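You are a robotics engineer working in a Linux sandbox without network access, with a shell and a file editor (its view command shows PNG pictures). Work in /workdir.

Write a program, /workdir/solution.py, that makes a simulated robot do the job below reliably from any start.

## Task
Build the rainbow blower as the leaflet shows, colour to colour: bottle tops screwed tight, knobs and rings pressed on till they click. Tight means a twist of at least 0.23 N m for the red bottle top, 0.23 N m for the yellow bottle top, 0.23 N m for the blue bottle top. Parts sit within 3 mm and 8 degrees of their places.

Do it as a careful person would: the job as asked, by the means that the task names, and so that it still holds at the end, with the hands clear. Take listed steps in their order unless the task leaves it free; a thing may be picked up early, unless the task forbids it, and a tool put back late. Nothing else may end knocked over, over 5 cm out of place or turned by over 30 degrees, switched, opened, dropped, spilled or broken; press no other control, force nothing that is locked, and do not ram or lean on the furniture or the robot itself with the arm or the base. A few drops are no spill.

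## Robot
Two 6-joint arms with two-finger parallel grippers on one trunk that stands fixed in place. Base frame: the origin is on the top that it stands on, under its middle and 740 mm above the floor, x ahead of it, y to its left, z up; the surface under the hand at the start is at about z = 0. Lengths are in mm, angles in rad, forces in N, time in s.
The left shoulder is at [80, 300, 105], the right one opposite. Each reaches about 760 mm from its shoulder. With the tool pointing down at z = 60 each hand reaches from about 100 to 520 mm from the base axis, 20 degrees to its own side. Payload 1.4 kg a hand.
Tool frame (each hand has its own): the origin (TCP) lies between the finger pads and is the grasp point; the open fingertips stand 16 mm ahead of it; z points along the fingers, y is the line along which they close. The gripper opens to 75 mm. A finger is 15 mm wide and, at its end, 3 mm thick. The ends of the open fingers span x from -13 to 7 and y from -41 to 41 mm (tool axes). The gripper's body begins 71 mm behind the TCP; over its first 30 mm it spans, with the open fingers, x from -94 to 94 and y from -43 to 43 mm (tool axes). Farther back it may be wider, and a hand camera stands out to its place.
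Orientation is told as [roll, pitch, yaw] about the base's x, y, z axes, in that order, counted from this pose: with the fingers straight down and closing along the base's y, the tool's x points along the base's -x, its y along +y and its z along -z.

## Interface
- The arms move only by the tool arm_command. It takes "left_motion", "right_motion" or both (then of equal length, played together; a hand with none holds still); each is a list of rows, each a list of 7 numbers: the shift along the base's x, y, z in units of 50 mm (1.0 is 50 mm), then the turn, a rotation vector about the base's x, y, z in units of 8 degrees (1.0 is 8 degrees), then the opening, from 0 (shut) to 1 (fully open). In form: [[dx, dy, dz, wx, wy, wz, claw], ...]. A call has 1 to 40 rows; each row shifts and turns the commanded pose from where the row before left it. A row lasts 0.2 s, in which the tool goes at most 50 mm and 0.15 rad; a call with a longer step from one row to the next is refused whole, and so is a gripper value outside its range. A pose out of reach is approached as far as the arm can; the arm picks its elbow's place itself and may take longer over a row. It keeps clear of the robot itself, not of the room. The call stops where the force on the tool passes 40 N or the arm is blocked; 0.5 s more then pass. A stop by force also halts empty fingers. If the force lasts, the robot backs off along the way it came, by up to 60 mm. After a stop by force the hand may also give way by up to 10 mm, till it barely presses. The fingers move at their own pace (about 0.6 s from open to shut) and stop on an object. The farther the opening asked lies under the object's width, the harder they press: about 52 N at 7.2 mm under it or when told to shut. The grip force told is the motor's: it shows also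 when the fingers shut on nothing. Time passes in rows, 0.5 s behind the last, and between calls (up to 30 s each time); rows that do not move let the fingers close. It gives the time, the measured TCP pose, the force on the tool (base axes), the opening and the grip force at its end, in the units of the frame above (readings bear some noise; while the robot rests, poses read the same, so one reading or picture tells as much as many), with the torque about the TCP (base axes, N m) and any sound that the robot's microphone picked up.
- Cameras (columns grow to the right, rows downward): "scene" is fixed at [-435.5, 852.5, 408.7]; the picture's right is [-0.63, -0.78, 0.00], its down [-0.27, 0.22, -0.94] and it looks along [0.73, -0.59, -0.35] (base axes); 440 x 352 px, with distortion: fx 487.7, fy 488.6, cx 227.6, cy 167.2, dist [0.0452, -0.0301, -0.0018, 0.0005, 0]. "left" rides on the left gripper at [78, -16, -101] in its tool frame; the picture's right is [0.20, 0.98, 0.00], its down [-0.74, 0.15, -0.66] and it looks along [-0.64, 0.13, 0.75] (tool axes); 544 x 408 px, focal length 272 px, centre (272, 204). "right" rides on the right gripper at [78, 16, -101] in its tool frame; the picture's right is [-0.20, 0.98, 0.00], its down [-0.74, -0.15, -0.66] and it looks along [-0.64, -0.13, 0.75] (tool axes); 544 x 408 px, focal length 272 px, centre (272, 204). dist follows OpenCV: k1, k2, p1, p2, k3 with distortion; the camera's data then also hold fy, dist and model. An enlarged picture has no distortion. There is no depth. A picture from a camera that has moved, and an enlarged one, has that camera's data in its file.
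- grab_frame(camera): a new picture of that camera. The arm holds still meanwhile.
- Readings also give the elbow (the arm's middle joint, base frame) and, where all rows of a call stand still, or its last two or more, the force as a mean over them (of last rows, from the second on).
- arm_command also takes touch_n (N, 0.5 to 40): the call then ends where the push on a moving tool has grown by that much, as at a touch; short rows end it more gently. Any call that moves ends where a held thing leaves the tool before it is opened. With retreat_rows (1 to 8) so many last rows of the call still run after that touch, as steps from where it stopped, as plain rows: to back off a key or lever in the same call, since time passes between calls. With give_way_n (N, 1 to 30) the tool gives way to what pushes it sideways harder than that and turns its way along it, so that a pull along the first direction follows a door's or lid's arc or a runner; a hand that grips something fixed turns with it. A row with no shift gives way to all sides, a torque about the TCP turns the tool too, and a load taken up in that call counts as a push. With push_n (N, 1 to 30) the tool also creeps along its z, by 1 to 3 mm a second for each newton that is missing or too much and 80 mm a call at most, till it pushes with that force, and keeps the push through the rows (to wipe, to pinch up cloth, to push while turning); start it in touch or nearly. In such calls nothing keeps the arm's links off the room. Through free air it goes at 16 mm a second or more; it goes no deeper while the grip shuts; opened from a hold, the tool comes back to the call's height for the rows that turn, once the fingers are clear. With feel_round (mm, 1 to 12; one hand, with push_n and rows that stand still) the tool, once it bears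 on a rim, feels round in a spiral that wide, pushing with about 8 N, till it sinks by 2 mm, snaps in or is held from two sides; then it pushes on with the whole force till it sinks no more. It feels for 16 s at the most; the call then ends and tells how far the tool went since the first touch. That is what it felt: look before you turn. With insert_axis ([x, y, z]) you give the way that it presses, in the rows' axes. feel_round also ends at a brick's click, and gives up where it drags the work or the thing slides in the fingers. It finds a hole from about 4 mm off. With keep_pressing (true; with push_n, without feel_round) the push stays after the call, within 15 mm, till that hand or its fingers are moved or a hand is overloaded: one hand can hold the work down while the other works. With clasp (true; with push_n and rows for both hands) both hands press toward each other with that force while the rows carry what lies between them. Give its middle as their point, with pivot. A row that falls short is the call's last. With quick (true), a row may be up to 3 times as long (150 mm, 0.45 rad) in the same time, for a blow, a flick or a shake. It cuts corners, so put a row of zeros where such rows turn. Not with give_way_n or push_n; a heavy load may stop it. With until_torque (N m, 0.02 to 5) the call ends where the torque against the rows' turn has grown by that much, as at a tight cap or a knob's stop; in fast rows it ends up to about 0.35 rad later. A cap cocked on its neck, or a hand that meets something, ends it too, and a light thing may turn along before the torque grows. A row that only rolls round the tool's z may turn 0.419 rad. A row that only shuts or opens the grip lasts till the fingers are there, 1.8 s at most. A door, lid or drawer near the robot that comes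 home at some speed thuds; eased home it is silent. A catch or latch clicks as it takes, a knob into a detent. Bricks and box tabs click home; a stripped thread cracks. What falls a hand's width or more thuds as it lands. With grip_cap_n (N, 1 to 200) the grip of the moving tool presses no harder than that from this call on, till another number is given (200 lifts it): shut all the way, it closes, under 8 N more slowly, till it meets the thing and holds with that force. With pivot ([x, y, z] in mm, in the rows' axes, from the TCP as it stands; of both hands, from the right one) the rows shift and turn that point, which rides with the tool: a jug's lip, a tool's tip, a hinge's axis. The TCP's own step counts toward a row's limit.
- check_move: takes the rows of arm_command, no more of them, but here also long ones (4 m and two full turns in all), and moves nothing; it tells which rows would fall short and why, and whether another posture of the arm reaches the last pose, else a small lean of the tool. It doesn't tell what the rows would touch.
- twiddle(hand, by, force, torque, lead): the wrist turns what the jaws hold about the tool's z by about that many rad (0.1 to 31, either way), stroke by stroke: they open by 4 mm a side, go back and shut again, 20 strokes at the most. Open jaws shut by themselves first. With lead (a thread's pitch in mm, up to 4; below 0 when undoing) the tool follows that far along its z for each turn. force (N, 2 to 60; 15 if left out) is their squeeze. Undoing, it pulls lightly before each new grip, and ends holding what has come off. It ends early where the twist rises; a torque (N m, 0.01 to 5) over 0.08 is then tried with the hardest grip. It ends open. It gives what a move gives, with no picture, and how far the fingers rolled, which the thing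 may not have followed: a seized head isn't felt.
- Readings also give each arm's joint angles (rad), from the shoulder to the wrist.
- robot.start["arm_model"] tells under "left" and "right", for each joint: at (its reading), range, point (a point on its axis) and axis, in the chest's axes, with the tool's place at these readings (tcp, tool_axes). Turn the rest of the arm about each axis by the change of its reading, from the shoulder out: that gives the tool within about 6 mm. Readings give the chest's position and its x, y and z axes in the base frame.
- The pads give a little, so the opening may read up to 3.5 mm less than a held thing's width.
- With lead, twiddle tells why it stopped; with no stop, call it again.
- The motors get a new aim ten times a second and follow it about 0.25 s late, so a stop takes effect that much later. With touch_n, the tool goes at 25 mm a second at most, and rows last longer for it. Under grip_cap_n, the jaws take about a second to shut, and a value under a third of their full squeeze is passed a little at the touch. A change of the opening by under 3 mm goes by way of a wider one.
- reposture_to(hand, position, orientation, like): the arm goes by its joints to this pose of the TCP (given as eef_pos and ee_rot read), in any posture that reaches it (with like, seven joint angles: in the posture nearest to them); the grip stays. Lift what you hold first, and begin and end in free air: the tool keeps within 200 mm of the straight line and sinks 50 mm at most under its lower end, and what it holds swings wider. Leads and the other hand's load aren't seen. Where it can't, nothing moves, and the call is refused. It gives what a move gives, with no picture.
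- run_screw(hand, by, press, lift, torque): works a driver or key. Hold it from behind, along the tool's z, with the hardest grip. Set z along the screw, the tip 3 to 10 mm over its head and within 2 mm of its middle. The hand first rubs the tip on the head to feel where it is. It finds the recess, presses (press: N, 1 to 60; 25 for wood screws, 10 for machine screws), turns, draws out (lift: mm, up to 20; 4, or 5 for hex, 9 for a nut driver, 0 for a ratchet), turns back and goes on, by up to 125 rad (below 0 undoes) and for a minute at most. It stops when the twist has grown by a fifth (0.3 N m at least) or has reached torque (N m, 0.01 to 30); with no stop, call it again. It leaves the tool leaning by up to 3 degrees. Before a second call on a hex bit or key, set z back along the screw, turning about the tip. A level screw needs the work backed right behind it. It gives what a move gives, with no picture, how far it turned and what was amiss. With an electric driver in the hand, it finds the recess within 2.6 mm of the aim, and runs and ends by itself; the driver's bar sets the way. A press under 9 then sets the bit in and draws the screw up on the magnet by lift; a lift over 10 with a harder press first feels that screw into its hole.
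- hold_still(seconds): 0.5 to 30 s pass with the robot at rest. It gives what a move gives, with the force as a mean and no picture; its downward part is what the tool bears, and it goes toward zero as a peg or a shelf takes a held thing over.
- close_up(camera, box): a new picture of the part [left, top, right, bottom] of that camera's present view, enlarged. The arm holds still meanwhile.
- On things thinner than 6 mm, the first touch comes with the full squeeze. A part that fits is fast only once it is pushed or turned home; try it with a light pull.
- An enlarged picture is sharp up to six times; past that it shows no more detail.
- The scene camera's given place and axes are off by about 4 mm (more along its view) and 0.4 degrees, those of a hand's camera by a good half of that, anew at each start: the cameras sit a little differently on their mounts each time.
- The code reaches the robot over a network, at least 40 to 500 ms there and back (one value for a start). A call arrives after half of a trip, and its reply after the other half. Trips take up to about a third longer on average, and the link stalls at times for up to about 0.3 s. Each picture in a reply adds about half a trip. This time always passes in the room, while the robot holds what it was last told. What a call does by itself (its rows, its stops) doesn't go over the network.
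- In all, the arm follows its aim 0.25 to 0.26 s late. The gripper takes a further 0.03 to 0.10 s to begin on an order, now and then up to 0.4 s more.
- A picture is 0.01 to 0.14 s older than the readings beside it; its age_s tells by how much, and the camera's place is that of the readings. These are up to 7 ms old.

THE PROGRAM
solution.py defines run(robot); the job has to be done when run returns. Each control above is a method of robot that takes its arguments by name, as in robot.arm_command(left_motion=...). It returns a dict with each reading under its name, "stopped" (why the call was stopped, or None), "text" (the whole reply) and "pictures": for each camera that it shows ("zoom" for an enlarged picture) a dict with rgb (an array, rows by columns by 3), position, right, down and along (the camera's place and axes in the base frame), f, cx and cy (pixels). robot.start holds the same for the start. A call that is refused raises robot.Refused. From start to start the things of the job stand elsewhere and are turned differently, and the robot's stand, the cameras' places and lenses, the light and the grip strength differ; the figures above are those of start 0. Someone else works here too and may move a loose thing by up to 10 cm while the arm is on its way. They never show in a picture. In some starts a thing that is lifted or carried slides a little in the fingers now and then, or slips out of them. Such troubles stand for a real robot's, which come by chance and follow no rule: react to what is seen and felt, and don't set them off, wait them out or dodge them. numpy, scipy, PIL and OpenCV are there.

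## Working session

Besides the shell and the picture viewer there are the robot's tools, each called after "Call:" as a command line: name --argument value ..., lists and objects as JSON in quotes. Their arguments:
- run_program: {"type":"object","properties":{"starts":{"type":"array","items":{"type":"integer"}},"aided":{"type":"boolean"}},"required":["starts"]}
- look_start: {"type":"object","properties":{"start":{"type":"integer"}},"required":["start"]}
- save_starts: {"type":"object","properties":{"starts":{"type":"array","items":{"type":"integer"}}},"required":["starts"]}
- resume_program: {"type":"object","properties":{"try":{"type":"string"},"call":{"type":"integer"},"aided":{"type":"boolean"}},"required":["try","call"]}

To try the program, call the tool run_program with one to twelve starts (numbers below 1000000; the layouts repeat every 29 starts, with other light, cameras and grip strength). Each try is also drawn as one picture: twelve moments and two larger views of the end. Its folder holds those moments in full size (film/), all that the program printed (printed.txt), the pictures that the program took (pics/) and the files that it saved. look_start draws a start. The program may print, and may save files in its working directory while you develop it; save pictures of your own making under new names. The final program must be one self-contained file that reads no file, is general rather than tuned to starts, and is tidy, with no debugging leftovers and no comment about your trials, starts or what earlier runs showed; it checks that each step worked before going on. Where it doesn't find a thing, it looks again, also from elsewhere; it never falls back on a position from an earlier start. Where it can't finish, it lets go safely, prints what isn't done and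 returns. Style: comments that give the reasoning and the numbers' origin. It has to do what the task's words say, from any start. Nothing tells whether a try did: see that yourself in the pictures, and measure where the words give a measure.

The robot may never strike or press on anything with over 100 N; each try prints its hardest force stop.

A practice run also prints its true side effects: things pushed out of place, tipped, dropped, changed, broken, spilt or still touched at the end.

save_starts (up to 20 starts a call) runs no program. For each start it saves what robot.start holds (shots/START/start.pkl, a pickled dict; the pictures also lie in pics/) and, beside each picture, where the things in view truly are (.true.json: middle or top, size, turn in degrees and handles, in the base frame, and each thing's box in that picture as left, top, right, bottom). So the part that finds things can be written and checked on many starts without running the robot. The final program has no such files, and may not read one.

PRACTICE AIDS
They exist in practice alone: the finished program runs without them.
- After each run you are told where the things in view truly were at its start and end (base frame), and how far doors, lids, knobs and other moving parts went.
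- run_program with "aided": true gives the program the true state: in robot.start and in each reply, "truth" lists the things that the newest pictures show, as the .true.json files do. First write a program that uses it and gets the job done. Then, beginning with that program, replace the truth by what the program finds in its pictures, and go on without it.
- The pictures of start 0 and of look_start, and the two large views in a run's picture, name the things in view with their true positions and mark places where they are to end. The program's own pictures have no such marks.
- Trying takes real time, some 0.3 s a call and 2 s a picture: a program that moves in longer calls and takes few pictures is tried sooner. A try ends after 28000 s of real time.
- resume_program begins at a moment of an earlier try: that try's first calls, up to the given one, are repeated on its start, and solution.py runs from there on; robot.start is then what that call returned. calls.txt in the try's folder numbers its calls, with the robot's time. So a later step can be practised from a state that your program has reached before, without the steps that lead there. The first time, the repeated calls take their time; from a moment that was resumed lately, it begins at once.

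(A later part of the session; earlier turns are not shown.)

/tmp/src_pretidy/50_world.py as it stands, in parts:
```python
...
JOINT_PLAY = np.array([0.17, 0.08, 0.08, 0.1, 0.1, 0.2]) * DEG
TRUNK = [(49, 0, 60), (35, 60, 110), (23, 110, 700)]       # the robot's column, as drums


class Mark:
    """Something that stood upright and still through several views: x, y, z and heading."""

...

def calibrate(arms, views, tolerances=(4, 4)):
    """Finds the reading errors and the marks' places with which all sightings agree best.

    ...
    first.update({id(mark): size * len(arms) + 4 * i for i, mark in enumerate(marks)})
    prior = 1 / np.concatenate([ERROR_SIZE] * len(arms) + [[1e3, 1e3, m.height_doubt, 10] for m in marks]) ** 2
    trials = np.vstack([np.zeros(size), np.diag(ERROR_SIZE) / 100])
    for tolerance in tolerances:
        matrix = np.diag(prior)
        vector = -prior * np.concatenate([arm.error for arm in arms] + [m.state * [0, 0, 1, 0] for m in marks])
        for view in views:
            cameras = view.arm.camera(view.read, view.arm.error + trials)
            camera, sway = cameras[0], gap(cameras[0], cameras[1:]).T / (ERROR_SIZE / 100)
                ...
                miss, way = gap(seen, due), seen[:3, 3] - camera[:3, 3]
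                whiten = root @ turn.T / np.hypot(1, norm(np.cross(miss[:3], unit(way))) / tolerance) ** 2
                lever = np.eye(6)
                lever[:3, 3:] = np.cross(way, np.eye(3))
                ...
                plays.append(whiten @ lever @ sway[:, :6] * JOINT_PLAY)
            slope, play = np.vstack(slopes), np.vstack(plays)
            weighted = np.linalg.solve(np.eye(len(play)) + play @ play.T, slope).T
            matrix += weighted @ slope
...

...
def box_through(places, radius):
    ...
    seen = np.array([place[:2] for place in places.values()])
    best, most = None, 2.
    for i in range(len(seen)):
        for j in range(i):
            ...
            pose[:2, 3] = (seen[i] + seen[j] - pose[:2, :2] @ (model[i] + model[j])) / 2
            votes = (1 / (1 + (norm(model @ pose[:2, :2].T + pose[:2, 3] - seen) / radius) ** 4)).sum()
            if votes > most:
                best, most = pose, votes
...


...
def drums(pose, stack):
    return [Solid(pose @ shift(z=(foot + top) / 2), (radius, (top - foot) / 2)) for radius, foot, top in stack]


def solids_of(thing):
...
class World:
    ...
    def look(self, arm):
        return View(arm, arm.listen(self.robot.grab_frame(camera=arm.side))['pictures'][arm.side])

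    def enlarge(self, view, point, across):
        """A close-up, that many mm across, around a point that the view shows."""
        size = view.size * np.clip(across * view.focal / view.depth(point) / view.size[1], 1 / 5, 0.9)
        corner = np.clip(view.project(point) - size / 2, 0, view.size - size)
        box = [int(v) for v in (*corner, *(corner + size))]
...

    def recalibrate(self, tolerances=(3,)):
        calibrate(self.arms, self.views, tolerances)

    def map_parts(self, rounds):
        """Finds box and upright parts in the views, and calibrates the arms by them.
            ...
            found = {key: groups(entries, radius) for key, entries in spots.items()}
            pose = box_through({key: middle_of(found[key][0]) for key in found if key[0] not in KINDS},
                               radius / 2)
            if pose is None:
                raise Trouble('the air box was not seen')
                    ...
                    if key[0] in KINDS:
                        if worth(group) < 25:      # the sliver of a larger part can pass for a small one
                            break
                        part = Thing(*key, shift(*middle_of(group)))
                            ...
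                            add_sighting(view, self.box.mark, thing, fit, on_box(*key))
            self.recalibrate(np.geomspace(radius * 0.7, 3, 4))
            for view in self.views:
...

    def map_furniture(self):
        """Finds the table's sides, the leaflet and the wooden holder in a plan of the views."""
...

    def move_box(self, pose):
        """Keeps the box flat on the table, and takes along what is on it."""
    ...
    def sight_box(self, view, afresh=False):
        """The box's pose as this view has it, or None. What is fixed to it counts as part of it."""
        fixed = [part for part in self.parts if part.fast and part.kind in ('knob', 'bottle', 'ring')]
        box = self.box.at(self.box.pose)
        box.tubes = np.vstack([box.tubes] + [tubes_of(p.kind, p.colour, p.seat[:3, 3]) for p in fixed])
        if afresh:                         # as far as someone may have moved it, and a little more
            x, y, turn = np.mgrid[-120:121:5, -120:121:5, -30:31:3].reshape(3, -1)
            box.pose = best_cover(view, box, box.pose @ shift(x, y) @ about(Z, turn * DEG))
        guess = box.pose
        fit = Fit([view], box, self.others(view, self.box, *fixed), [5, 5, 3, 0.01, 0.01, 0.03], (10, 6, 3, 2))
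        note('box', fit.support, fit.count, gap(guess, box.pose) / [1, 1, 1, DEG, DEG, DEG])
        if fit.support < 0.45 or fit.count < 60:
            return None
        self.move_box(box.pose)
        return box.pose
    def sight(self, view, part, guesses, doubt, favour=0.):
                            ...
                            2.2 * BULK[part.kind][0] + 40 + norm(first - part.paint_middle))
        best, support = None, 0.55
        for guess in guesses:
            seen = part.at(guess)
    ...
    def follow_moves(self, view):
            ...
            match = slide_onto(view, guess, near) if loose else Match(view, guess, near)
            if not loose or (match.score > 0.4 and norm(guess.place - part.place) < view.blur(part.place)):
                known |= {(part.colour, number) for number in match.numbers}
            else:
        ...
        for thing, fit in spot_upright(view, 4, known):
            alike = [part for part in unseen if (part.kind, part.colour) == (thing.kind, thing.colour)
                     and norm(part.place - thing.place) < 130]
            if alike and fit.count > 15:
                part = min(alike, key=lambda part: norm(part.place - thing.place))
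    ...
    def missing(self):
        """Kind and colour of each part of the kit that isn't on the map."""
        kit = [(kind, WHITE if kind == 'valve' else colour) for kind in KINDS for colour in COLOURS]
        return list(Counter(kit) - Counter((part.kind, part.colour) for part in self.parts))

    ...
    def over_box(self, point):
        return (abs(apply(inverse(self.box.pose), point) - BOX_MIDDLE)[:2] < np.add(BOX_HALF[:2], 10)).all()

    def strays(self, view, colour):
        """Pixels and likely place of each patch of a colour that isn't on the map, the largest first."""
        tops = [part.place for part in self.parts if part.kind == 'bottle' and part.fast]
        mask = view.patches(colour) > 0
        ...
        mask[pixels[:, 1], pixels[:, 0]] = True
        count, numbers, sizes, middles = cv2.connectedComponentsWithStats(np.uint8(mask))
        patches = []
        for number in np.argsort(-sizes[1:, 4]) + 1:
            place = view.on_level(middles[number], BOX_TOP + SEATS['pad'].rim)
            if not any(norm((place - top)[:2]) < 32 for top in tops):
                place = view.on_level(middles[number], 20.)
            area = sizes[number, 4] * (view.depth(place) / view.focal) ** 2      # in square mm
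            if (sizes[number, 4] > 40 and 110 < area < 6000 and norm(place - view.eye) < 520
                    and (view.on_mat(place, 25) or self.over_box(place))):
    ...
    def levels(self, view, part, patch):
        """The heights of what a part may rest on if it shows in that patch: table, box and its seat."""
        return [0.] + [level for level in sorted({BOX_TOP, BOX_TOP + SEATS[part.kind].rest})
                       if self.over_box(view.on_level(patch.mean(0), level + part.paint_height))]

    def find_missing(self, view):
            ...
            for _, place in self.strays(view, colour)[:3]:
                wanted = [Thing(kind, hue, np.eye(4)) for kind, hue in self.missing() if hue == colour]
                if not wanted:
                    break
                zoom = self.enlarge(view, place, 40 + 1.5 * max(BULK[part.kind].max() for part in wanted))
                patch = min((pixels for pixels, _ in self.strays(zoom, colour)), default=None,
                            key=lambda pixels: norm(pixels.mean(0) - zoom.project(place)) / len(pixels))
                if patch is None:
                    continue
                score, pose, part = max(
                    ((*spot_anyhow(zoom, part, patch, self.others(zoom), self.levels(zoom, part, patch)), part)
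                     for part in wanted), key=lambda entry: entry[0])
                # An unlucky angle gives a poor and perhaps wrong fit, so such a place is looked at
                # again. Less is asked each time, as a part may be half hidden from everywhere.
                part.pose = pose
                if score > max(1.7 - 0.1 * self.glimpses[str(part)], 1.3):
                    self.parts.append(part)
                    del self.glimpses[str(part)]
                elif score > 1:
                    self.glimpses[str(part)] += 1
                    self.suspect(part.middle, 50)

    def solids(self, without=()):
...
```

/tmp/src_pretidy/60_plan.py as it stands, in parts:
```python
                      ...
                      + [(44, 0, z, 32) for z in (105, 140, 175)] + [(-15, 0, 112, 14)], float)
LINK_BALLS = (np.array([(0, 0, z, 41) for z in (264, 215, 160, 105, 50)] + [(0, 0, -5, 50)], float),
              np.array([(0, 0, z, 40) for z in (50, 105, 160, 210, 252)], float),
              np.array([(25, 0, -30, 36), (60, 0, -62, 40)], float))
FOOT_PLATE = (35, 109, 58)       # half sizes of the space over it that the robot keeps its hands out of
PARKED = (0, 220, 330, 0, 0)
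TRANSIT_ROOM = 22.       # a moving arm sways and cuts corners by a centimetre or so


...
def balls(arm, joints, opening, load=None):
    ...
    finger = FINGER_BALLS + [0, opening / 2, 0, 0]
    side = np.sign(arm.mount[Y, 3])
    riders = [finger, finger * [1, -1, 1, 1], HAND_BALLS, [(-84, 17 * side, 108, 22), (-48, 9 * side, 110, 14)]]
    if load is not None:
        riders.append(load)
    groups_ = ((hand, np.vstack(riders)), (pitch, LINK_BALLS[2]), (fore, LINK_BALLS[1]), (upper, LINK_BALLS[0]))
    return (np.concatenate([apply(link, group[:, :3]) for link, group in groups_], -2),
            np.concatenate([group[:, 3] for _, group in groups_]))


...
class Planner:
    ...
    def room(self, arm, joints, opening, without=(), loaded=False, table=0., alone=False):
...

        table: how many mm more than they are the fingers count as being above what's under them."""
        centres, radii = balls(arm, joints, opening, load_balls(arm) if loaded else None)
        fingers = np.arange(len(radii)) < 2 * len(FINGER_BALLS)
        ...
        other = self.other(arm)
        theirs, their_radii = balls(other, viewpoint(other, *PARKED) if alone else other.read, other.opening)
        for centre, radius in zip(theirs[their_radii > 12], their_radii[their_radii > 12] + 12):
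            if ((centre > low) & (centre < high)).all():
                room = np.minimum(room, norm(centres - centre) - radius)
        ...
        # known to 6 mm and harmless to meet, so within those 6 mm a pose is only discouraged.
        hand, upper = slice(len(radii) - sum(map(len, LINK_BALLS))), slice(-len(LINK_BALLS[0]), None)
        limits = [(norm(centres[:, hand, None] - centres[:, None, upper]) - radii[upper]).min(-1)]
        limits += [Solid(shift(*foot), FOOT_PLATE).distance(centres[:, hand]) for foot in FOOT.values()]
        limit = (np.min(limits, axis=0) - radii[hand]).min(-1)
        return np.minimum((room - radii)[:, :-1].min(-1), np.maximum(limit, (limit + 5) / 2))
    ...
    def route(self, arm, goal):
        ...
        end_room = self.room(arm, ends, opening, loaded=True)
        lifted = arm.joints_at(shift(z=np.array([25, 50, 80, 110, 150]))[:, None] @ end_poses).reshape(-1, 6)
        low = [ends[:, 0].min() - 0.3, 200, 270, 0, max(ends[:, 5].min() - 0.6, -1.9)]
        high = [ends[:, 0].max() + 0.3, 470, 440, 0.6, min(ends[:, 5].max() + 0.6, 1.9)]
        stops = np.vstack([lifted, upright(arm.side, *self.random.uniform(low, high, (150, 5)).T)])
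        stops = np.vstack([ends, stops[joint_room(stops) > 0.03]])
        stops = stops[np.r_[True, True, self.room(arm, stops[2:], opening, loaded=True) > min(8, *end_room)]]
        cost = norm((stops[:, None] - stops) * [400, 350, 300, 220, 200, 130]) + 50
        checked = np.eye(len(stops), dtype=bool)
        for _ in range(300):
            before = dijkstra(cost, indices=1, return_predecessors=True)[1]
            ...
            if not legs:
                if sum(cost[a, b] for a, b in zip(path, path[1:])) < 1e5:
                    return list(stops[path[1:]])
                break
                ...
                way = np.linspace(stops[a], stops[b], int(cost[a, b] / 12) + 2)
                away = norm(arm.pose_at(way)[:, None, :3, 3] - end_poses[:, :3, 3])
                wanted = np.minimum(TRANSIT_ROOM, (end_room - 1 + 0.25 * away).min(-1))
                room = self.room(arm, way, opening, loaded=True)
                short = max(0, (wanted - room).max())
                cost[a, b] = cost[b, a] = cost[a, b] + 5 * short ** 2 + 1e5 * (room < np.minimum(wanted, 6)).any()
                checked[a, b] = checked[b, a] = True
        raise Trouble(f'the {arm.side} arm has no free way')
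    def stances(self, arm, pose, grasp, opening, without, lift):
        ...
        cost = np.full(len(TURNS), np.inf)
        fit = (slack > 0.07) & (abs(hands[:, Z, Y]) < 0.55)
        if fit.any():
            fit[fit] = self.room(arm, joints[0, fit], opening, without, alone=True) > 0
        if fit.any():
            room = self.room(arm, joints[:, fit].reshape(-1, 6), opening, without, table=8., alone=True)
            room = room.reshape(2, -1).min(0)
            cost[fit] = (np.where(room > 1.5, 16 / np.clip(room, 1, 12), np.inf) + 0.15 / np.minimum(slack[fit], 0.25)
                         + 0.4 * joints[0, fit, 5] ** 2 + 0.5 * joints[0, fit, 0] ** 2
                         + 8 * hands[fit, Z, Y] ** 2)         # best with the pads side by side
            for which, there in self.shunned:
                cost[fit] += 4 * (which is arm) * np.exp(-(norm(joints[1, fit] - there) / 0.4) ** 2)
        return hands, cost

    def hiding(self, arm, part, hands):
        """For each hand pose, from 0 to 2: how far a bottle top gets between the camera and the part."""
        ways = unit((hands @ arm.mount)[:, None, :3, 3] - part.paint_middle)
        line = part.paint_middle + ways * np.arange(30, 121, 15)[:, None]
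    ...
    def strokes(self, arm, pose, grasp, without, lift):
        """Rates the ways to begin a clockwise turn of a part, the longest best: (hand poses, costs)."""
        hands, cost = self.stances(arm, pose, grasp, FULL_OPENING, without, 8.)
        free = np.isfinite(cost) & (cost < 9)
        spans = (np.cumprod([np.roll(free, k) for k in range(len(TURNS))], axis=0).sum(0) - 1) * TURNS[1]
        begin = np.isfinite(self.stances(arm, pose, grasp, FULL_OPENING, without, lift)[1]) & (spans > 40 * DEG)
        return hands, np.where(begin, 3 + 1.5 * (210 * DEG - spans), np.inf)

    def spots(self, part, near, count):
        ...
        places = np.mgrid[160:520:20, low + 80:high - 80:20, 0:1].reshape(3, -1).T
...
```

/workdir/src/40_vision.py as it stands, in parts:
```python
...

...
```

```bash
cd /workdir && python3 - <<'E'
exec(open('tools/sub.py').read())
sub('src/50_world.py',
'''    prior = 1 / np.concatenate([ERROR_SIZE] * len(arms) + [[1e3, 1e3, m.height_doubt, 10] for m in marks]) ** 2
    trials = np.vstack([np.zeros(size), np.diag(ERROR_SIZE) / 100])
''', '''    # Beforehand it is only known that the errors are small and that marks stand on the table.
    prior = 1 / np.concatenate([ERROR_SIZE] * len(arms)
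                               + [[1e3, 1e3, mark.height_doubt, 10] for mark in marks]) ** 2
    probes = np.vstack([np.zeros(size), np.diag(ERROR_SIZE) / 100])
''',
'''        vector = -prior * np.concatenate([arm.error for arm in arms] + [m.state * [0, 0, 1, 0] for m in marks])
''', '''        vector = -prior * np.concatenate([arm.error for arm in arms]
                                         + [mark.state * [0, 0, 1, 0] for mark in marks])
''',
'''view.arm.error + trials)''', '''view.arm.error + probes)''',
'''                whiten = root @ turn.T / np.hypot(1, norm(np.cross(miss[:3], unit(way))) / tolerance) ** 2
''', '''                aside = norm(np.cross(miss[:3], unit(way)))
                whiten = root @ turn.T / np.hypot(1, aside / tolerance) ** 2
''',
'''            slope, play = np.vstack(slopes), np.vstack(plays)
''', '''            # The joints' play shifts all sightings of one view alike, so they count less together.
            slope, play = np.vstack(slopes), np.vstack(plays)
''',
'''    best, most = None, 2.
''', '''    best, most = None, 2.                  # more than the two that any pose is laid through
''',
'''            votes = (1 / (1 + (norm(model @ pose[:2, :2].T + pose[:2, 3] - seen) / radius) ** 4)).sum()
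''', '''            misses = norm(model @ pose[:2, :2].T + pose[:2, 3] - seen)
            votes = (1 / (1 + (misses / radius) ** 4)).sum()
''',
'''    return [Solid(pose @ shift(z=(foot + top) / 2), (radius, (top - foot) / 2)) for radius, foot, top in stack]
''', '''    return [Solid(pose @ shift(z=(foot + top) / 2), (radius, (top - foot) / 2))
            for radius, foot, top in stack]
''',
'''        return View(arm, arm.listen(self.robot.grab_frame(camera=arm.side))['pictures'][arm.side])
''', '''        reply = arm.listen(self.robot.grab_frame(camera=arm.side))
        return View(arm, reply['pictures'][arm.side])
''',
'''        size = view.size * np.clip(across * view.focal / view.depth(point) / view.size[1], 1 / 5, 0.9)
''', '''        share = across * view.focal / view.depth(point) / view.size[1]
        size = view.size * np.clip(share, 1 / 5, 0.9)      # past six times there is no more detail
''',
'''    def recalibrate(self, tolerances=(3,)):
        calibrate(self.arms, self.views, tolerances)

''', '',
'''def calibrate(arms, views, tolerances=(4, 4)):''', '''def calibrate(arms, views, tolerances):''',
'''            self.recalibrate(np.geomspace(radius * 0.7, 3, 4))''', '''            calibrate(self.arms, self.views, np.geomspace(radius * 0.7, 3, 4))''',
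'''            pose = box_through({key: middle_of(found[key][0]) for key in found if key[0] not in KINDS},
                               radius / 2)
''', '''            fittings = {key: middle_of(found[key][0]) for key in found if key[0] not in KINDS}
            pose = box_through(fittings, radius / 2)
''',
'''                        if worth(group) < 25:      # the sliver of a larger part can pass for a small one
''', '''                        if worth(group) < 25:      # a large part's sliver can pass for a small one
''')

s=open('src/50_world.py').read()
i,j=s.index('    def map_furniture(self):'),s.index('    def move_box(self, pose):')
s=s[:i]+'''    def plan_of(self, test, height):
        """For each cell of the plan, at that height: the share of views in which it passes a test
        of its two tints and its brightness against the mat."""
        points = np.dstack([PLAN, np.full(PLAN.shape[:2], height)])
        seen, passed = np.zeros((2,) + PLAN.shape[:2])
        for view in self.views:
            pixels = view.project(points)
            shown = view.shows(pixels) & (view.depth(points) > 50) & (norm(points - view.eye) < 750)
            rgb = view.sample(pixels)
            seen += shown
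            passed += shown & test(*tints(rgb), rgb[..., 0] / view.mat)
        return passed / np.maximum(seen, 1)

    def map_furniture(self):
        """Finds the table's sides, the leaflet and the wooden holder in a plan of the views."""
        mat = opened(self.plan_of(is_mat, 0.) > 0.24, 3)
        sides = PLAN[0, mat.sum(0) * PLAN_CELL > 150, Y]
        self.sides = low, high = sides.min(), sides.max()
        self.cells = np.mgrid[20:620:30, low:high:30, 10:11].reshape(3, -1).T
        self.unsure = 0.1 + np.prod([1 - 0.8 * v.clearness(self.cells) for v in self.views], axis=0)
        # A wall may stand at either end of the table, so both ends count as walls.
        self.furniture = [Solid(shift(400, y, 0), (900, 100, 900)) for y in (low - 100, high + 100)]
        self.map_leaflet(mat)
        wood = opened(closed(self.plan_of(is_wood, HOLDER_TOP) > 0.55, 7), 5)
        count, numbers = cv2.connectedComponents(wood)
        for number in range(1, count):
            (x, y), size, turn = cv2.minAreaRect(np.float32(PLAN[numbers == number]))
            if 120 < max(size) < 320 and min(size) < 100 and x > 0 and low < y < high:
                self.furniture.append(Solid(shift(x, y, HOLDER_TOP / 2) @ about(Z, turn * DEG),
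                                            (size[0] / 2 + 2, size[1] / 2 + 2, HOLDER_TOP / 2)))

    def map_leaflet(self, mat):
        """Its foot is the line along which the mat gives way to paper, at the table's far side."""
        low, high = self.sides
        paper = closed(self.plan_of(is_paper, 0.) > 0.5, 9)
        paper = opened(paper & (mat == 0) & (PLAN[..., X] > 450), 7)
        x, y = PLAN[paper.argmax(0), np.arange(paper.shape[1])].T
        x, y = np.array([x, y])[:, (x > 0) & (x < 700) & (y > low + 50) & (y < high - 50)]
        if len(x) > 25:
            lines = [(slope, np.median(x - slope * y)) for slope in np.arange(-0.3, 0.3, 0.01)]
            slope, x0 = max(lines, key=lambda line: (abs(x - line[0] * y - line[1]) < 6).sum())
            ends = np.percentile(y[abs(x - slope * y - x0) < 6], [2, 98])
            foot = shift(x0 + slope * ends.mean(), ends.mean()) @ about(Z, -np.arctan(slope))
            # The sheet is 270 mm high and leans back by 15 degrees; the block takes in its stand.
            self.furniture.append(Solid(foot @ about(Y, 15 * DEG) @ shift(60, 0, 130),
                                        (62, np.ptp(ends) / 2 + 20, 155)))

'''+s[j:]
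open('src/50_world.py','w').write(s)

sub('src/40_vision.py', '''def mat_balance(rgb):''', '''def is_paper(a, b, brightness):
    return (a > -0.1) & (a < 0.2) & (abs(b) < 0.3) & (brightness > 0.9)


def is_wood(a, b, _brightness):
    return (a > 0.15) & (a < 0.7) & (b < -0.25) & (b > -1) & (b > -2.6 * a)


def opened(mask, width):
    return cv2.morphologyEx(np.uint8(mask), cv2.MORPH_OPEN, np.ones((width, width), np.uint8))


def closed(mask, width):
    return cv2.morphologyEx(np.uint8(mask), cv2.MORPH_CLOSE, np.ones((width, width), np.uint8))


def mat_balance(rgb):''',
'''            mask = np.uint8((self.strength(self.rgb, colour) > 0) & ~self.hand)
            # Closing bridges glints on a bottle top and the holes in a valve's flange.
            mask = cv2.morphologyEx(mask, cv2.MORPH_CLOSE, np.ones((3, 3), np.uint8))
''', '''            # Closing bridges glints on a bottle top and the holes in a valve's flange.
            mask = closed((self.strength(self.rgb, colour) > 0) & ~self.hand, 3)
''')

sub('src/50_world.py',
'''TRUNK = [(49, 0, 60), (35, 60, 110), (23, 110, 700)]       # the robot's column, as drums
''', '''TRUNK = [(49, 0, 60), (35, 60, 110), (23, 110, 700)]       # the robot's column, as drums
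HOLDER_TOP = 21.
PLAN_CELL = 4.                             # the plan of the table covers all that the arms can reach
PLAN = np.moveaxis(np.mgrid[-80:840:PLAN_CELL, -1000:1000:PLAN_CELL], 0, -1)
''',
'''        """The box's pose as this view has it, or None. What is fixed to it counts as part of it."""
        fixed = [part for part in self.parts if part.fast and part.kind in ('knob', 'bottle', 'ring')]
        box = self.box.at(self.box.pose)
        box.tubes = np.vstack([box.tubes] + [tubes_of(p.kind, p.colour, p.seat[:3, 3]) for p in fixed])
''', '''        """The box's pose as this view has it, or None. What is fixed to it counts as its own."""
        fixed = [part for part in self.parts if part.fast and part.kind in (*CLICKING, 'bottle')]
        box = self.box.at(self.box.pose)
        for part in fixed:
            box.tubes = np.vstack([box.tubes, tubes_of(part.kind, part.colour, part.seat[:3, 3])])
''',
'''        guess = box.pose
        fit = Fit([view], box, self.others(view, self.box, *fixed), [5, 5, 3, 0.01, 0.01, 0.03], (10, 6, 3, 2))
        note('box', fit.support, fit.count, gap(guess, box.pose) / [1, 1, 1, DEG, DEG, DEG])
        if fit.support < 0.45 or fit.count < 60:
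''', '''        fit = Fit([view], box, self.others(view, self.box, *fixed),
                  [5, 5, 3, 0.01, 0.01, 0.03], (10, 6, 3, 2))
        note('box', fit.support, fit.count, gap(self.box.pose, box.pose) / [1, 1, 1, DEG, DEG, DEG])
        if fit.support < 0.45 or fit.count < 60:       # about one socket's outline
''',
'''        best, support = None, 0.55
''', '''        best, support = None, 0.55         # a right pose has 0.7 to 1, a wrong one mostly under 0.4
''',
'''            if not loose or (match.score > 0.4 and norm(guess.place - part.place) < view.blur(part.place)):
''', '''            stays = match.score > 0.4 and norm(guess.place - part.place) < view.blur(part.place)
            if stays or not loose:
''',
'''            alike = [part for part in unseen if (part.kind, part.colour) == (thing.kind, thing.colour)
                     and norm(part.place - thing.place) < 130]
''', '''            alike = [part for part in unseen if str(part) == str(thing)
                     and norm(part.place - thing.place) < 130]     # 100 mm, and the views' error
''',
'''        kit = [(kind, WHITE if kind == 'valve' else colour) for kind in KINDS for colour in COLOURS]
''', '''        kit = [(kind, WHITE if kind == 'valve' else hue) for kind in KINDS for hue in COLOURS]
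''',
'''        return (abs(apply(inverse(self.box.pose), point) - BOX_MIDDLE)[:2] < np.add(BOX_HALF[:2], 10)).all()
''', '''        off = abs(apply(inverse(self.box.pose), point) - BOX_MIDDLE)
        return (off[:2] < np.add(BOX_HALF[:2], 10)).all()
''',
'''        """Pixels and likely place of each patch of a colour that isn't on the map, the largest first."""
''', '''        """Pixels and likely place of each unmapped patch of a colour, the largest first."""
''',
'''        count, numbers, sizes, middles = cv2''', '''        _, numbers, sizes, middles = cv2''',
'''            place = view.on_level(middles[number], BOX_TOP + SEATS['pad'].rim)
            if not any(norm((place - top)[:2]) < 32 for top in tops):
                place = view.on_level(middles[number], 20.)
            area = sizes[number, 4] * (view.depth(place) / view.focal) ** 2      # in square mm
''', '''            # It may lie up on a bottle top; else its middle is about 20 mm above the table.
            place = view.on_level(middles[number], BOX_TOP + SEATS['pad'].rim)
            if not any(norm((place - top)[:2]) < 32 for top in tops):
                place = view.on_level(middles[number], 20.)
            # In square mm: from a quarter of a knob to twice a ring.
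            area = sizes[number, 4] * (view.depth(place) / view.focal) ** 2
''',
'''        """The heights of what a part may rest on if it shows in that patch: table, box and its seat."""
        return [0.] + [level for level in sorted({BOX_TOP, BOX_TOP + SEATS[part.kind].rest})
                       if self.over_box(view.on_level(patch.mean(0), level + part.paint_height))]
''', '''        """The heights of what a part in that patch may rest on: table, box and its seat."""
        return [0.] + [level for level in sorted({BOX_TOP, BOX_TOP + SEATS[part.kind].rest})
                       if self.over_box(view.on_level(patch.mean(0), level + part.paint_height))]
''',
'''                wanted = [Thing(kind, hue, np.eye(4)) for kind, hue in self.missing() if hue == colour]
                if not wanted:
                    break
                zoom = self.enlarge(view, place, 40 + 1.5 * max(BULK[part.kind].max() for part in wanted))
                patch = min((pixels for pixels, _ in self.strays(zoom, colour)), default=None,
                            key=lambda pixels: norm(pixels.mean(0) - zoom.project(place)) / len(pixels))
                if patch is None:
                    continue
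                score, pose, part = max(
                    ((*spot_anyhow(zoom, part, patch, self.others(zoom), self.levels(zoom, part, patch)), part)
                     for part in wanted), key=lambda entry: entry[0])
                # An unlucky angle gives a poor and perhaps wrong fit, so such a place is looked at
                # again. Less is asked each time, as a part may be half hidden from everywhere.
                part.pose = pose
                if score > max(1.7 - 0.1 * self.glimpses[str(part)], 1.3):
                    self.parts.append(part)
                    del self.glimpses[str(part)]
                elif score > 1:
                    self.glimpses[str(part)] += 1
                    self.suspect(part.middle, 50)
''', '''                wanted = [Thing(*key, np.eye(4)) for key in self.missing() if key[1] == colour]
                if wanted:
                    self.examine(view, place, colour, wanted)

    def examine(self, view, place, colour, wanted):
        """Maps that one of the wanted parts which suits the stray patch at a place."""
        zoom = self.enlarge(view, place, 40 + 1.5 * max(BULK[part.kind].max() for part in wanted))
        patch = min((pixels for pixels, _ in self.strays(zoom, colour)), default=None,
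                    key=lambda pixels: norm(pixels.mean(0) - zoom.project(place)) / len(pixels))
        if patch is None:
            return
        scores = {}
        for part in wanted:
            levels = self.levels(zoom, part, patch)
            scores[part], part.pose = spot_anyhow(zoom, part, patch, self.others(zoom), levels)
        part = max(wanted, key=scores.get)
        # An unlucky angle gives a poor and perhaps wrong fit, so such a place is looked at again.
        # Less is asked each time, as a part may be half hidden from everywhere.
        if scores[part] > max(1.7 - 0.1 * self.glimpses[str(part)], 1.3):
            self.parts.append(part)
            del self.glimpses[str(part)]
        elif scores[part] > 1:
            self.glimpses[str(part)] += 1
            self.suspect(part.middle, 50)
''')

sub('src/60_plan.py',
'''FOOT_PLATE = (35, 109, 58)       # half sizes of the space over it that the robot keeps its hands out of
PARKED = (0, 220, 330, 0, 0)
TRANSIT_ROOM = 22.       # a moving arm sways and cuts corners by a centimetre or so
''', '''FOOT_PLATE = (35, 109, 58)     # half sizes of the space over it that the robot keeps its hands from
PARKED = (0, 220, 330, 0, 0)   # a viewpoint drawn back over the arm's own foot
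TRANSIT_ROOM = 22.             # a moving arm sways and cuts corners by a centimetre or so
JOINT_LEVER = np.array([400, 350, 300, 220, 200, 130])     # mm that the hand goes per rad, roughly
''',
'''    side = np.sign(arm.mount[Y, 3])
    riders = [finger, finger * [1, -1, 1, 1], HAND_BALLS, [(-84, 17 * side, 108, 22), (-48, 9 * side, 110, 14)]]
    if load is not None:
        riders.append(load)
    groups_ = ((hand, np.vstack(riders)), (pitch, LINK_BALLS[2]), (fore, LINK_BALLS[1]), (upper, LINK_BALLS[0]))
    return (np.concatenate([apply(link, group[:, :3]) for link, group in groups_], -2),
            np.concatenate([group[:, 3] for _, group in groups_]))
''', '''    camera = CAMERA_BALLS * [1, np.sign(arm.mount[Y, 3]), 1, 1]
    riders = [finger, finger * [1, -1, 1, 1], HAND_BALLS, camera] + [load] * (load is not None)
    chain = [(hand, np.vstack(riders)), *zip((pitch, fore, upper), LINK_BALLS[::-1])]
    return (np.concatenate([apply(link, group[:, :3]) for link, group in chain], -2),
            np.concatenate([group[:, 3] for _, group in chain]))
''',
'''LINK_BALLS = (np.array([(0, 0, z, 41) for z in (264, 215, 160, 105, 50)] + [(0, 0, -5, 50)], float),
''', '''CAMERA_BALLS = np.array([(-84, 17, 108, 22), (-48, 9, 110, 14)], float)
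LINK_BALLS = (np.array([(0, 0, z, 41) for z in (264, 215, 160, 105, 50)] + [(0, 0, -5, 50)], float),
''',
'''        table: how many mm more than they are the fingers count as being above what's under them."""
''', '''        table: by how many mm the fingers count as higher than they are.
        alone: takes the other arm as parked, as it will be when this one gets there."""
''',
'''        theirs, their_radii = balls(other, viewpoint(other, *PARKED) if alone else other.read, other.opening)
        for centre, radius in zip(theirs[their_radii > 12], their_radii[their_radii > 12] + 12):
''', '''        theirs, sizes = balls(other, viewpoint(other, *PARKED) if alone else other.read,
                              other.opening)
        for centre, radius in zip(theirs[sizes > 12], sizes[sizes > 12] + 12):     # few but wide
''',
'''        hand, upper = slice(len(radii) - sum(map(len, LINK_BALLS))), slice(-len(LINK_BALLS[0]), None)
        limits = [(norm(centres[:, hand, None] - centres[:, None, upper]) - radii[upper]).min(-1)]
        limits += [Solid(shift(*foot), FOOT_PLATE).distance(centres[:, hand]) for foot in FOOT.values()]
''', '''        hand, upper = slice(-sum(map(len, LINK_BALLS))), slice(-len(LINK_BALLS[0]), None)
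        limits = [(norm(centres[:, hand, None] - centres[:, None, upper]) - radii[upper]).min(-1)]
        for foot in FOOT.values():
            limits.append(Solid(shift(*foot), FOOT_PLATE).distance(centres[:, hand]))
''',
'''        lifted = arm.joints_at(shift(z=np.array([25, 50, 80, 110, 150]))[:, None] @ end_poses).reshape(-1, 6)
        low = [ends[:, 0].min() - 0.3, 200, 270, 0, max(ends[:, 5].min() - 0.6, -1.9)]
        high = [ends[:, 0].max() + 0.3, 470, 440, 0.6, min(ends[:, 5].max() + 0.6, 1.9)]
        stops = np.vstack([lifted, upright(arm.side, *self.random.uniform(low, high, (150, 5)).T)])
        stops = np.vstack([ends, stops[joint_room(stops) > 0.03]])
        stops = stops[np.r_[True, True, self.room(arm, stops[2:], opening, loaded=True) > min(8, *end_room)]]
        cost = norm((stops[:, None] - stops) * [400, 350, 300, 220, 200, 130]) + 50
''', '''        lifted = arm.joints_at(shift(z=np.array([25, 50, 80, 110, 150]))[:, None] @ end_poses)
        low = [ends[:, 0].min() - 0.3, 200, 270, 0, max(ends[:, 5].min() - 0.6, -1.9)]
        high = [ends[:, 0].max() + 0.3, 470, 440, 0.6, min(ends[:, 5].max() + 0.6, 1.9)]
        stops = np.vstack([*lifted, upright(arm.side, *self.random.uniform(low, high, (150, 5)).T)])
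        stops = stops[joint_room(stops) > 0.03]
        stops = stops[self.room(arm, stops, opening, loaded=True) > min(8, *end_room)]
        stops = np.vstack([ends, stops])
        cost = norm((stops[:, None] - stops) * JOINT_LEVER) + 50   # a corner takes as long as 50 mm
''',
'''                if sum(cost[a, b] for a, b in zip(path, path[1:])) < 1e5:
''', '''                if sum(cost[a, b] for a, b in zip(path, path[1:])) < BARRED:
''',
'''                away = norm(arm.pose_at(way)[:, None, :3, 3] - end_poses[:, :3, 3])
''', '''                # Near its ends a way can't have more room than they have.
                away = norm(arm.pose_at(way)[:, None, :3, 3] - end_poses[:, :3, 3])
''',
'''                short = max(0, (wanted - room).max())
                cost[a, b] = cost[b, a] = cost[a, b] + 5 * short ** 2 + 1e5 * (room < np.minimum(wanted, 6)).any()
''', '''                short, barred = max(0, (wanted - room).max()), (room < np.minimum(wanted, 6)).any()
                cost[a, b] = cost[b, a] = cost[a, b] + 5 * short ** 2 + BARRED * barred
''',
'''JOINT_LEVER = ''', '''BARRED = 1e5                   # dearer than any way round
JOINT_LEVER = ''',
'''        fit = (slack > 0.07) & (abs(hands[:, Z, Y]) < 0.55)
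''', '''        fit = (slack > 0.07) & (abs(hands[:, Z, Y]) < 0.55)    # 0.07 rad is kept for corrections
''',
'''            room = self.room(arm, joints[:, fit].reshape(-1, 6), opening, without, table=8., alone=True)
            room = room.reshape(2, -1).min(0)
            cost[fit] = (np.where(room > 1.5, 16 / np.clip(room, 1, 12), np.inf) + 0.15 / np.minimum(slack[fit], 0.25)
                         + 0.4 * joints[0, fit, 5] ** 2 + 0.5 * joints[0, fit, 0] ** 2
                         + 8 * hands[fit, Z, Y] ** 2)         # best with the pads side by side
            for which, there in self.shunned:
                cost[fit] += 4 * (which is arm) * np.exp(-(norm(joints[1, fit] - there) / 0.4) ** 2)
''', '''            both = joints[:, fit].reshape(-1, 6)
            room = self.room(arm, both, opening, without, table=8., alone=True).reshape(2, -1).min(0)
            # A stance costs about 2 with 12 mm of room, the joints well inside their ranges, swing
            # and roll near their middles, and the pads side by side.
            cost[fit] = (np.where(room > 1.5, 16 / np.clip(room, 1, 12), np.inf)
                         + 0.15 / np.minimum(slack[fit], 0.25)
                         + 0.4 * joints[0, fit, 5] ** 2 + 0.5 * joints[0, fit, 0] ** 2
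                         + 8 * hands[fit, Z, Y] ** 2)
            for which, there in self.shunned:
                if which is arm:
                    cost[fit] += 4 * np.exp(-(norm(joints[1, fit] - there) / 0.4) ** 2)
'''.replace('''            room = self.room(arm, both, opening, without, table=8., alone=True).reshape(2, -1).min(0)
''','''            room = self.room(arm, both, opening, without, table=8., alone=True)
            room = room.reshape(2, -1).min(0)
'''),
'''        """For each hand pose, from 0 to 2: how far a bottle top gets between the camera and the part."""
''', '''        """For each hand pose, from 0 to 2: how far a bottle top gets between camera and part."""
''',
'''        """Rates the ways to begin a clockwise turn of a part, the longest best: (hand poses, costs)."""
''', '''        """Rates the ways to begin a clockwise turn, the longest best: (hand poses, costs)."""
''',
'''        spans = (np.cumprod([np.roll(free, k) for k in range(len(TURNS))], axis=0).sum(0) - 1) * TURNS[1]
        begin = np.isfinite(self.stances(arm, pose, grasp, FULL_OPENING, without, lift)[1]) & (spans > 40 * DEG)
        return hands, np.where(begin, 3 + 1.5 * (210 * DEG - spans), np.inf)
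''', '''        runs = np.cumprod([np.roll(free, k) for k in range(len(TURNS))], axis=0).sum(0)
        spans = (runs - 1) * TURNS[1]      # the wrist's roll allows about 210 degrees
        reached = np.isfinite(self.stances(arm, pose, grasp, FULL_OPENING, without, lift)[1])
        return hands, np.where(reached & (spans > 40 * DEG), 3 + 1.5 * (210 * DEG - spans), np.inf)
''',
'''        room = np.min([solid.distance(places + [0, 0, 8]) for solid in self.world.solids((part,))], axis=0)
        room -= BULK[part.kind][0]
        reach = np.min([norm(places - foot) for foot in FOOT.values()], axis=0)
        cost = norm(places[:, :2] - near[:2]) / 5 - np.minimum(room, 60) + np.maximum(abs(reach - 320) - 100, 0)
''', '''        room = np.min([solid.distance(places + [0, 0, 8]) for solid in self.world.solids((part,))],
                      axis=0) - BULK[part.kind][0]
        reach = np.min([norm(places - foot) for foot in FOOT.values()], axis=0)
        awkward = np.maximum(abs(reach - 320) - 100, 0)    # an arm works best at 220 to 420 mm
        cost = norm(places[:, :2] - near[:2]) / 5 - np.minimum(room, 60) + awkward
''',
'''        swing, reach, lean, roll = np.mgrid[-100:101:20, 230:411:60, 0:21:20, -105:106:35].reshape(4, -1)
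''', '''        grid = np.mgrid[-100:101:20, 230:411:60, 0:21:20, -105:106:35]
        swing, reach, lean, roll = grid.reshape(4, -1)
''',
'''        # The first view stands in for all: the fingers are always in the same part of the picture.
''', '''        # The first view stands in for all: the fingers always hide the same part of the picture.
''',
'''        gains = np.array([first.clearness(apply(first.hand_pose @ inverse(hand), points)) @ weights
''', '''        gains = np.array([first.clearness(apply(first.hand_pose @ inverse(hand), points)) @ weights
''')
E
awk 'length>100 {print FILENAME":"FNR": "$0}' src/[0-7]*.py | grep -v 'note(' | sed 's/^src\///'
```

```text
50_world.py:9: PLAN_CELL = 4.                             # the plan of the table covers all that the arms can reach
50_world.py:29:     doubt += np.diag([0.3, 0.3, 0.6, 0.1 * DEG, 0.1 * DEG, 0.1 * DEG]) ** 2     # the shapes' own error
60_plan.py:8:     (30, 7.5, (0, 22, 44)), (44, 10, (3, 33, 62)), (60, 12.5, (5, 30, 56, 82))) for x in along], float)
70_build.py:7: VIEWPOINTS = [(0, 410, 350, 20, 0), (0, 380, 335, 8, 50), (0, 290, 330, 0, 105), (-50, 290, 330, 0, 100),
70_build.py:17: # Knobs and valves tip over at about 48 degrees, pads and rings later, so at this tilt they fall back
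70_build.py:35:           for way, turn in sorted(((way, turn) for way in (0, -4, 4, -8, 8) for turn in (0, -12, 12, -24, 24)),
70_build.py:44:     lowest_corner = 4 * abs(np.cos(lean)) + 6 * abs(np.sin(lean))     # of the fingertip, under PINCH
70_build.py:70:     """Poses for putting a part down: upright on each spot; if it is tipped, also aslant or lying."""
70_build.py:78: # A way to take a part: what it costs, with which arm, the part's pose in the hand, the hand's pose and
70_build.py:79: # opening, and where the part has to be put down on its way (None if it can go straight to its seat).
70_build.py:107:             views = [View(arm, self.robot.start['pictures'][arm.side]), *self.visit(arm, VIEWPOINTS)]
70_build.py:130:         """A view from where one of the arms sees these points best; None if there is little to see."""
70_build.py:131:         gain, joints, arm = max(((*self.planner.lookout(arm, points, weights), arm) for arm in arms),
70_build.py:159:         around = apply(self.world.box.pose, np.mgrid[-150:151:50, -110:71:45, 32:33].reshape(3, -1).T)
70_build.py:186:         hands, cost = self.planner.stances(arm, goal, grasp, GRIPS[part.kind].release, (part,), lift)
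70_build.py:187:         if joining and part.kind != 'valve':       # pushed by slanting fingers, it tips and slides off
70_build.py:192:         """Each arm's best way to take the part with each lean; if hemmed in, with 5 mm a side to spare."""
70_build.py:210:         return cheapest(take._replace(cost=take.cost + self.puts(take.arm, part, take.grasp, goal, joining)[1].min())
70_build.py:237:             away = min(solid.distance(part.middle) for solid in solids_of(other)) - BULK[part.kind][0]
70_build.py:244:         self.world.lose(part)              # a new look may put it right, or show that it isn't there
70_build.py:285:         """Has a part looked for anew. It may still stand between the fingers, so they rise first."""
70_build.py:305:             seen = world.sight(view, part, guesses, STANDING if tilt(part.pose) < LEVEL else TUMBLED)
70_build.py:337:         The soft arm drags a part sideways that stands on a rim; above that height this ends it too."""
70_build.py:432:                     self.lower(arm, seat, np.clip(arm.force[Z], 0, 2) + min(levels.push, 6.), inside)
70_build.py:436:                     arm.play([], rest=2, push_n=8, feel_round=3 + (again > 1), insert_axis=[0, 0, -1])
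70_build.py:456:             home = part.kind not in CLICKING or (regripped and not arm.clicked and arm.force[Z] > levels.push)
70_build.py:470:         seen = self.world.sight(view, part, [seat @ shift(z=height) for height in (0, 5, 10)], SEATED)
70_build.py:477:             raise Trouble(f'the {part} sits {norm(off[:3, 3]):.0f} mm and {tilt(off) / DEG:.0f} degrees off')
70_build.py:481:         """One clockwise stroke on the held bottle top, as far as the wrist gets; True if it is tight."""
70_build.py:492:             step = np.interp(arm.torque[Z], [0.15, 0.22, 0.35], [6, 3, 1.5]) * DEG if careful else 30 * DEG
70_build.py:497:             poses = [nudge(arm.pose @ arm.grasp @ about(Z, -step * share) @ inverse(arm.grasp), ease * share)
70_build.py:501:             free[free] = self.planner.room(arm, path[free], FULL_OPENING, (part,)) > 2 if free.any() else []
70_build.py:506:             stopped = arm.follow(path, rest=3) if careful else arm.follow(path, rest=2, until_torque=0.4)
70_build.py:512:             if stopped:                    # side loads can set that off too; only the twist at rest counts
70_build.py:516:         part.seat[Z, 3] = BOX_TOP + max(levels.home, levels.rest - PITCH * turned[colour] / (2 * np.pi))
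70_build.py:520:             print(f'The {part} is tight: {arm.torque[Z]:.2f} N m after {turned[colour] / DEG:.0f} degrees.')
70_build.py:524:         """The best way to take a part in its seat: for a bottle top, that with the longest stroke."""
70_build.py:546:                 off = inverse(place) @ (inverse(self.world.box.pose) @ part.pose if part.seat is None else part.seat)
70_build.py:609:             if arm.popped:                 # the sound doesn't tell which catch it was: press each again
70_build.py:613:         return [(kind, colour) for kind in KINDS for colour in COLOURS if not self.is_done(kind, colour)]
70_build.py:628:             away = {(part.kind, part.colour): block.distance(part.middle) for part in self.world.parts}
```

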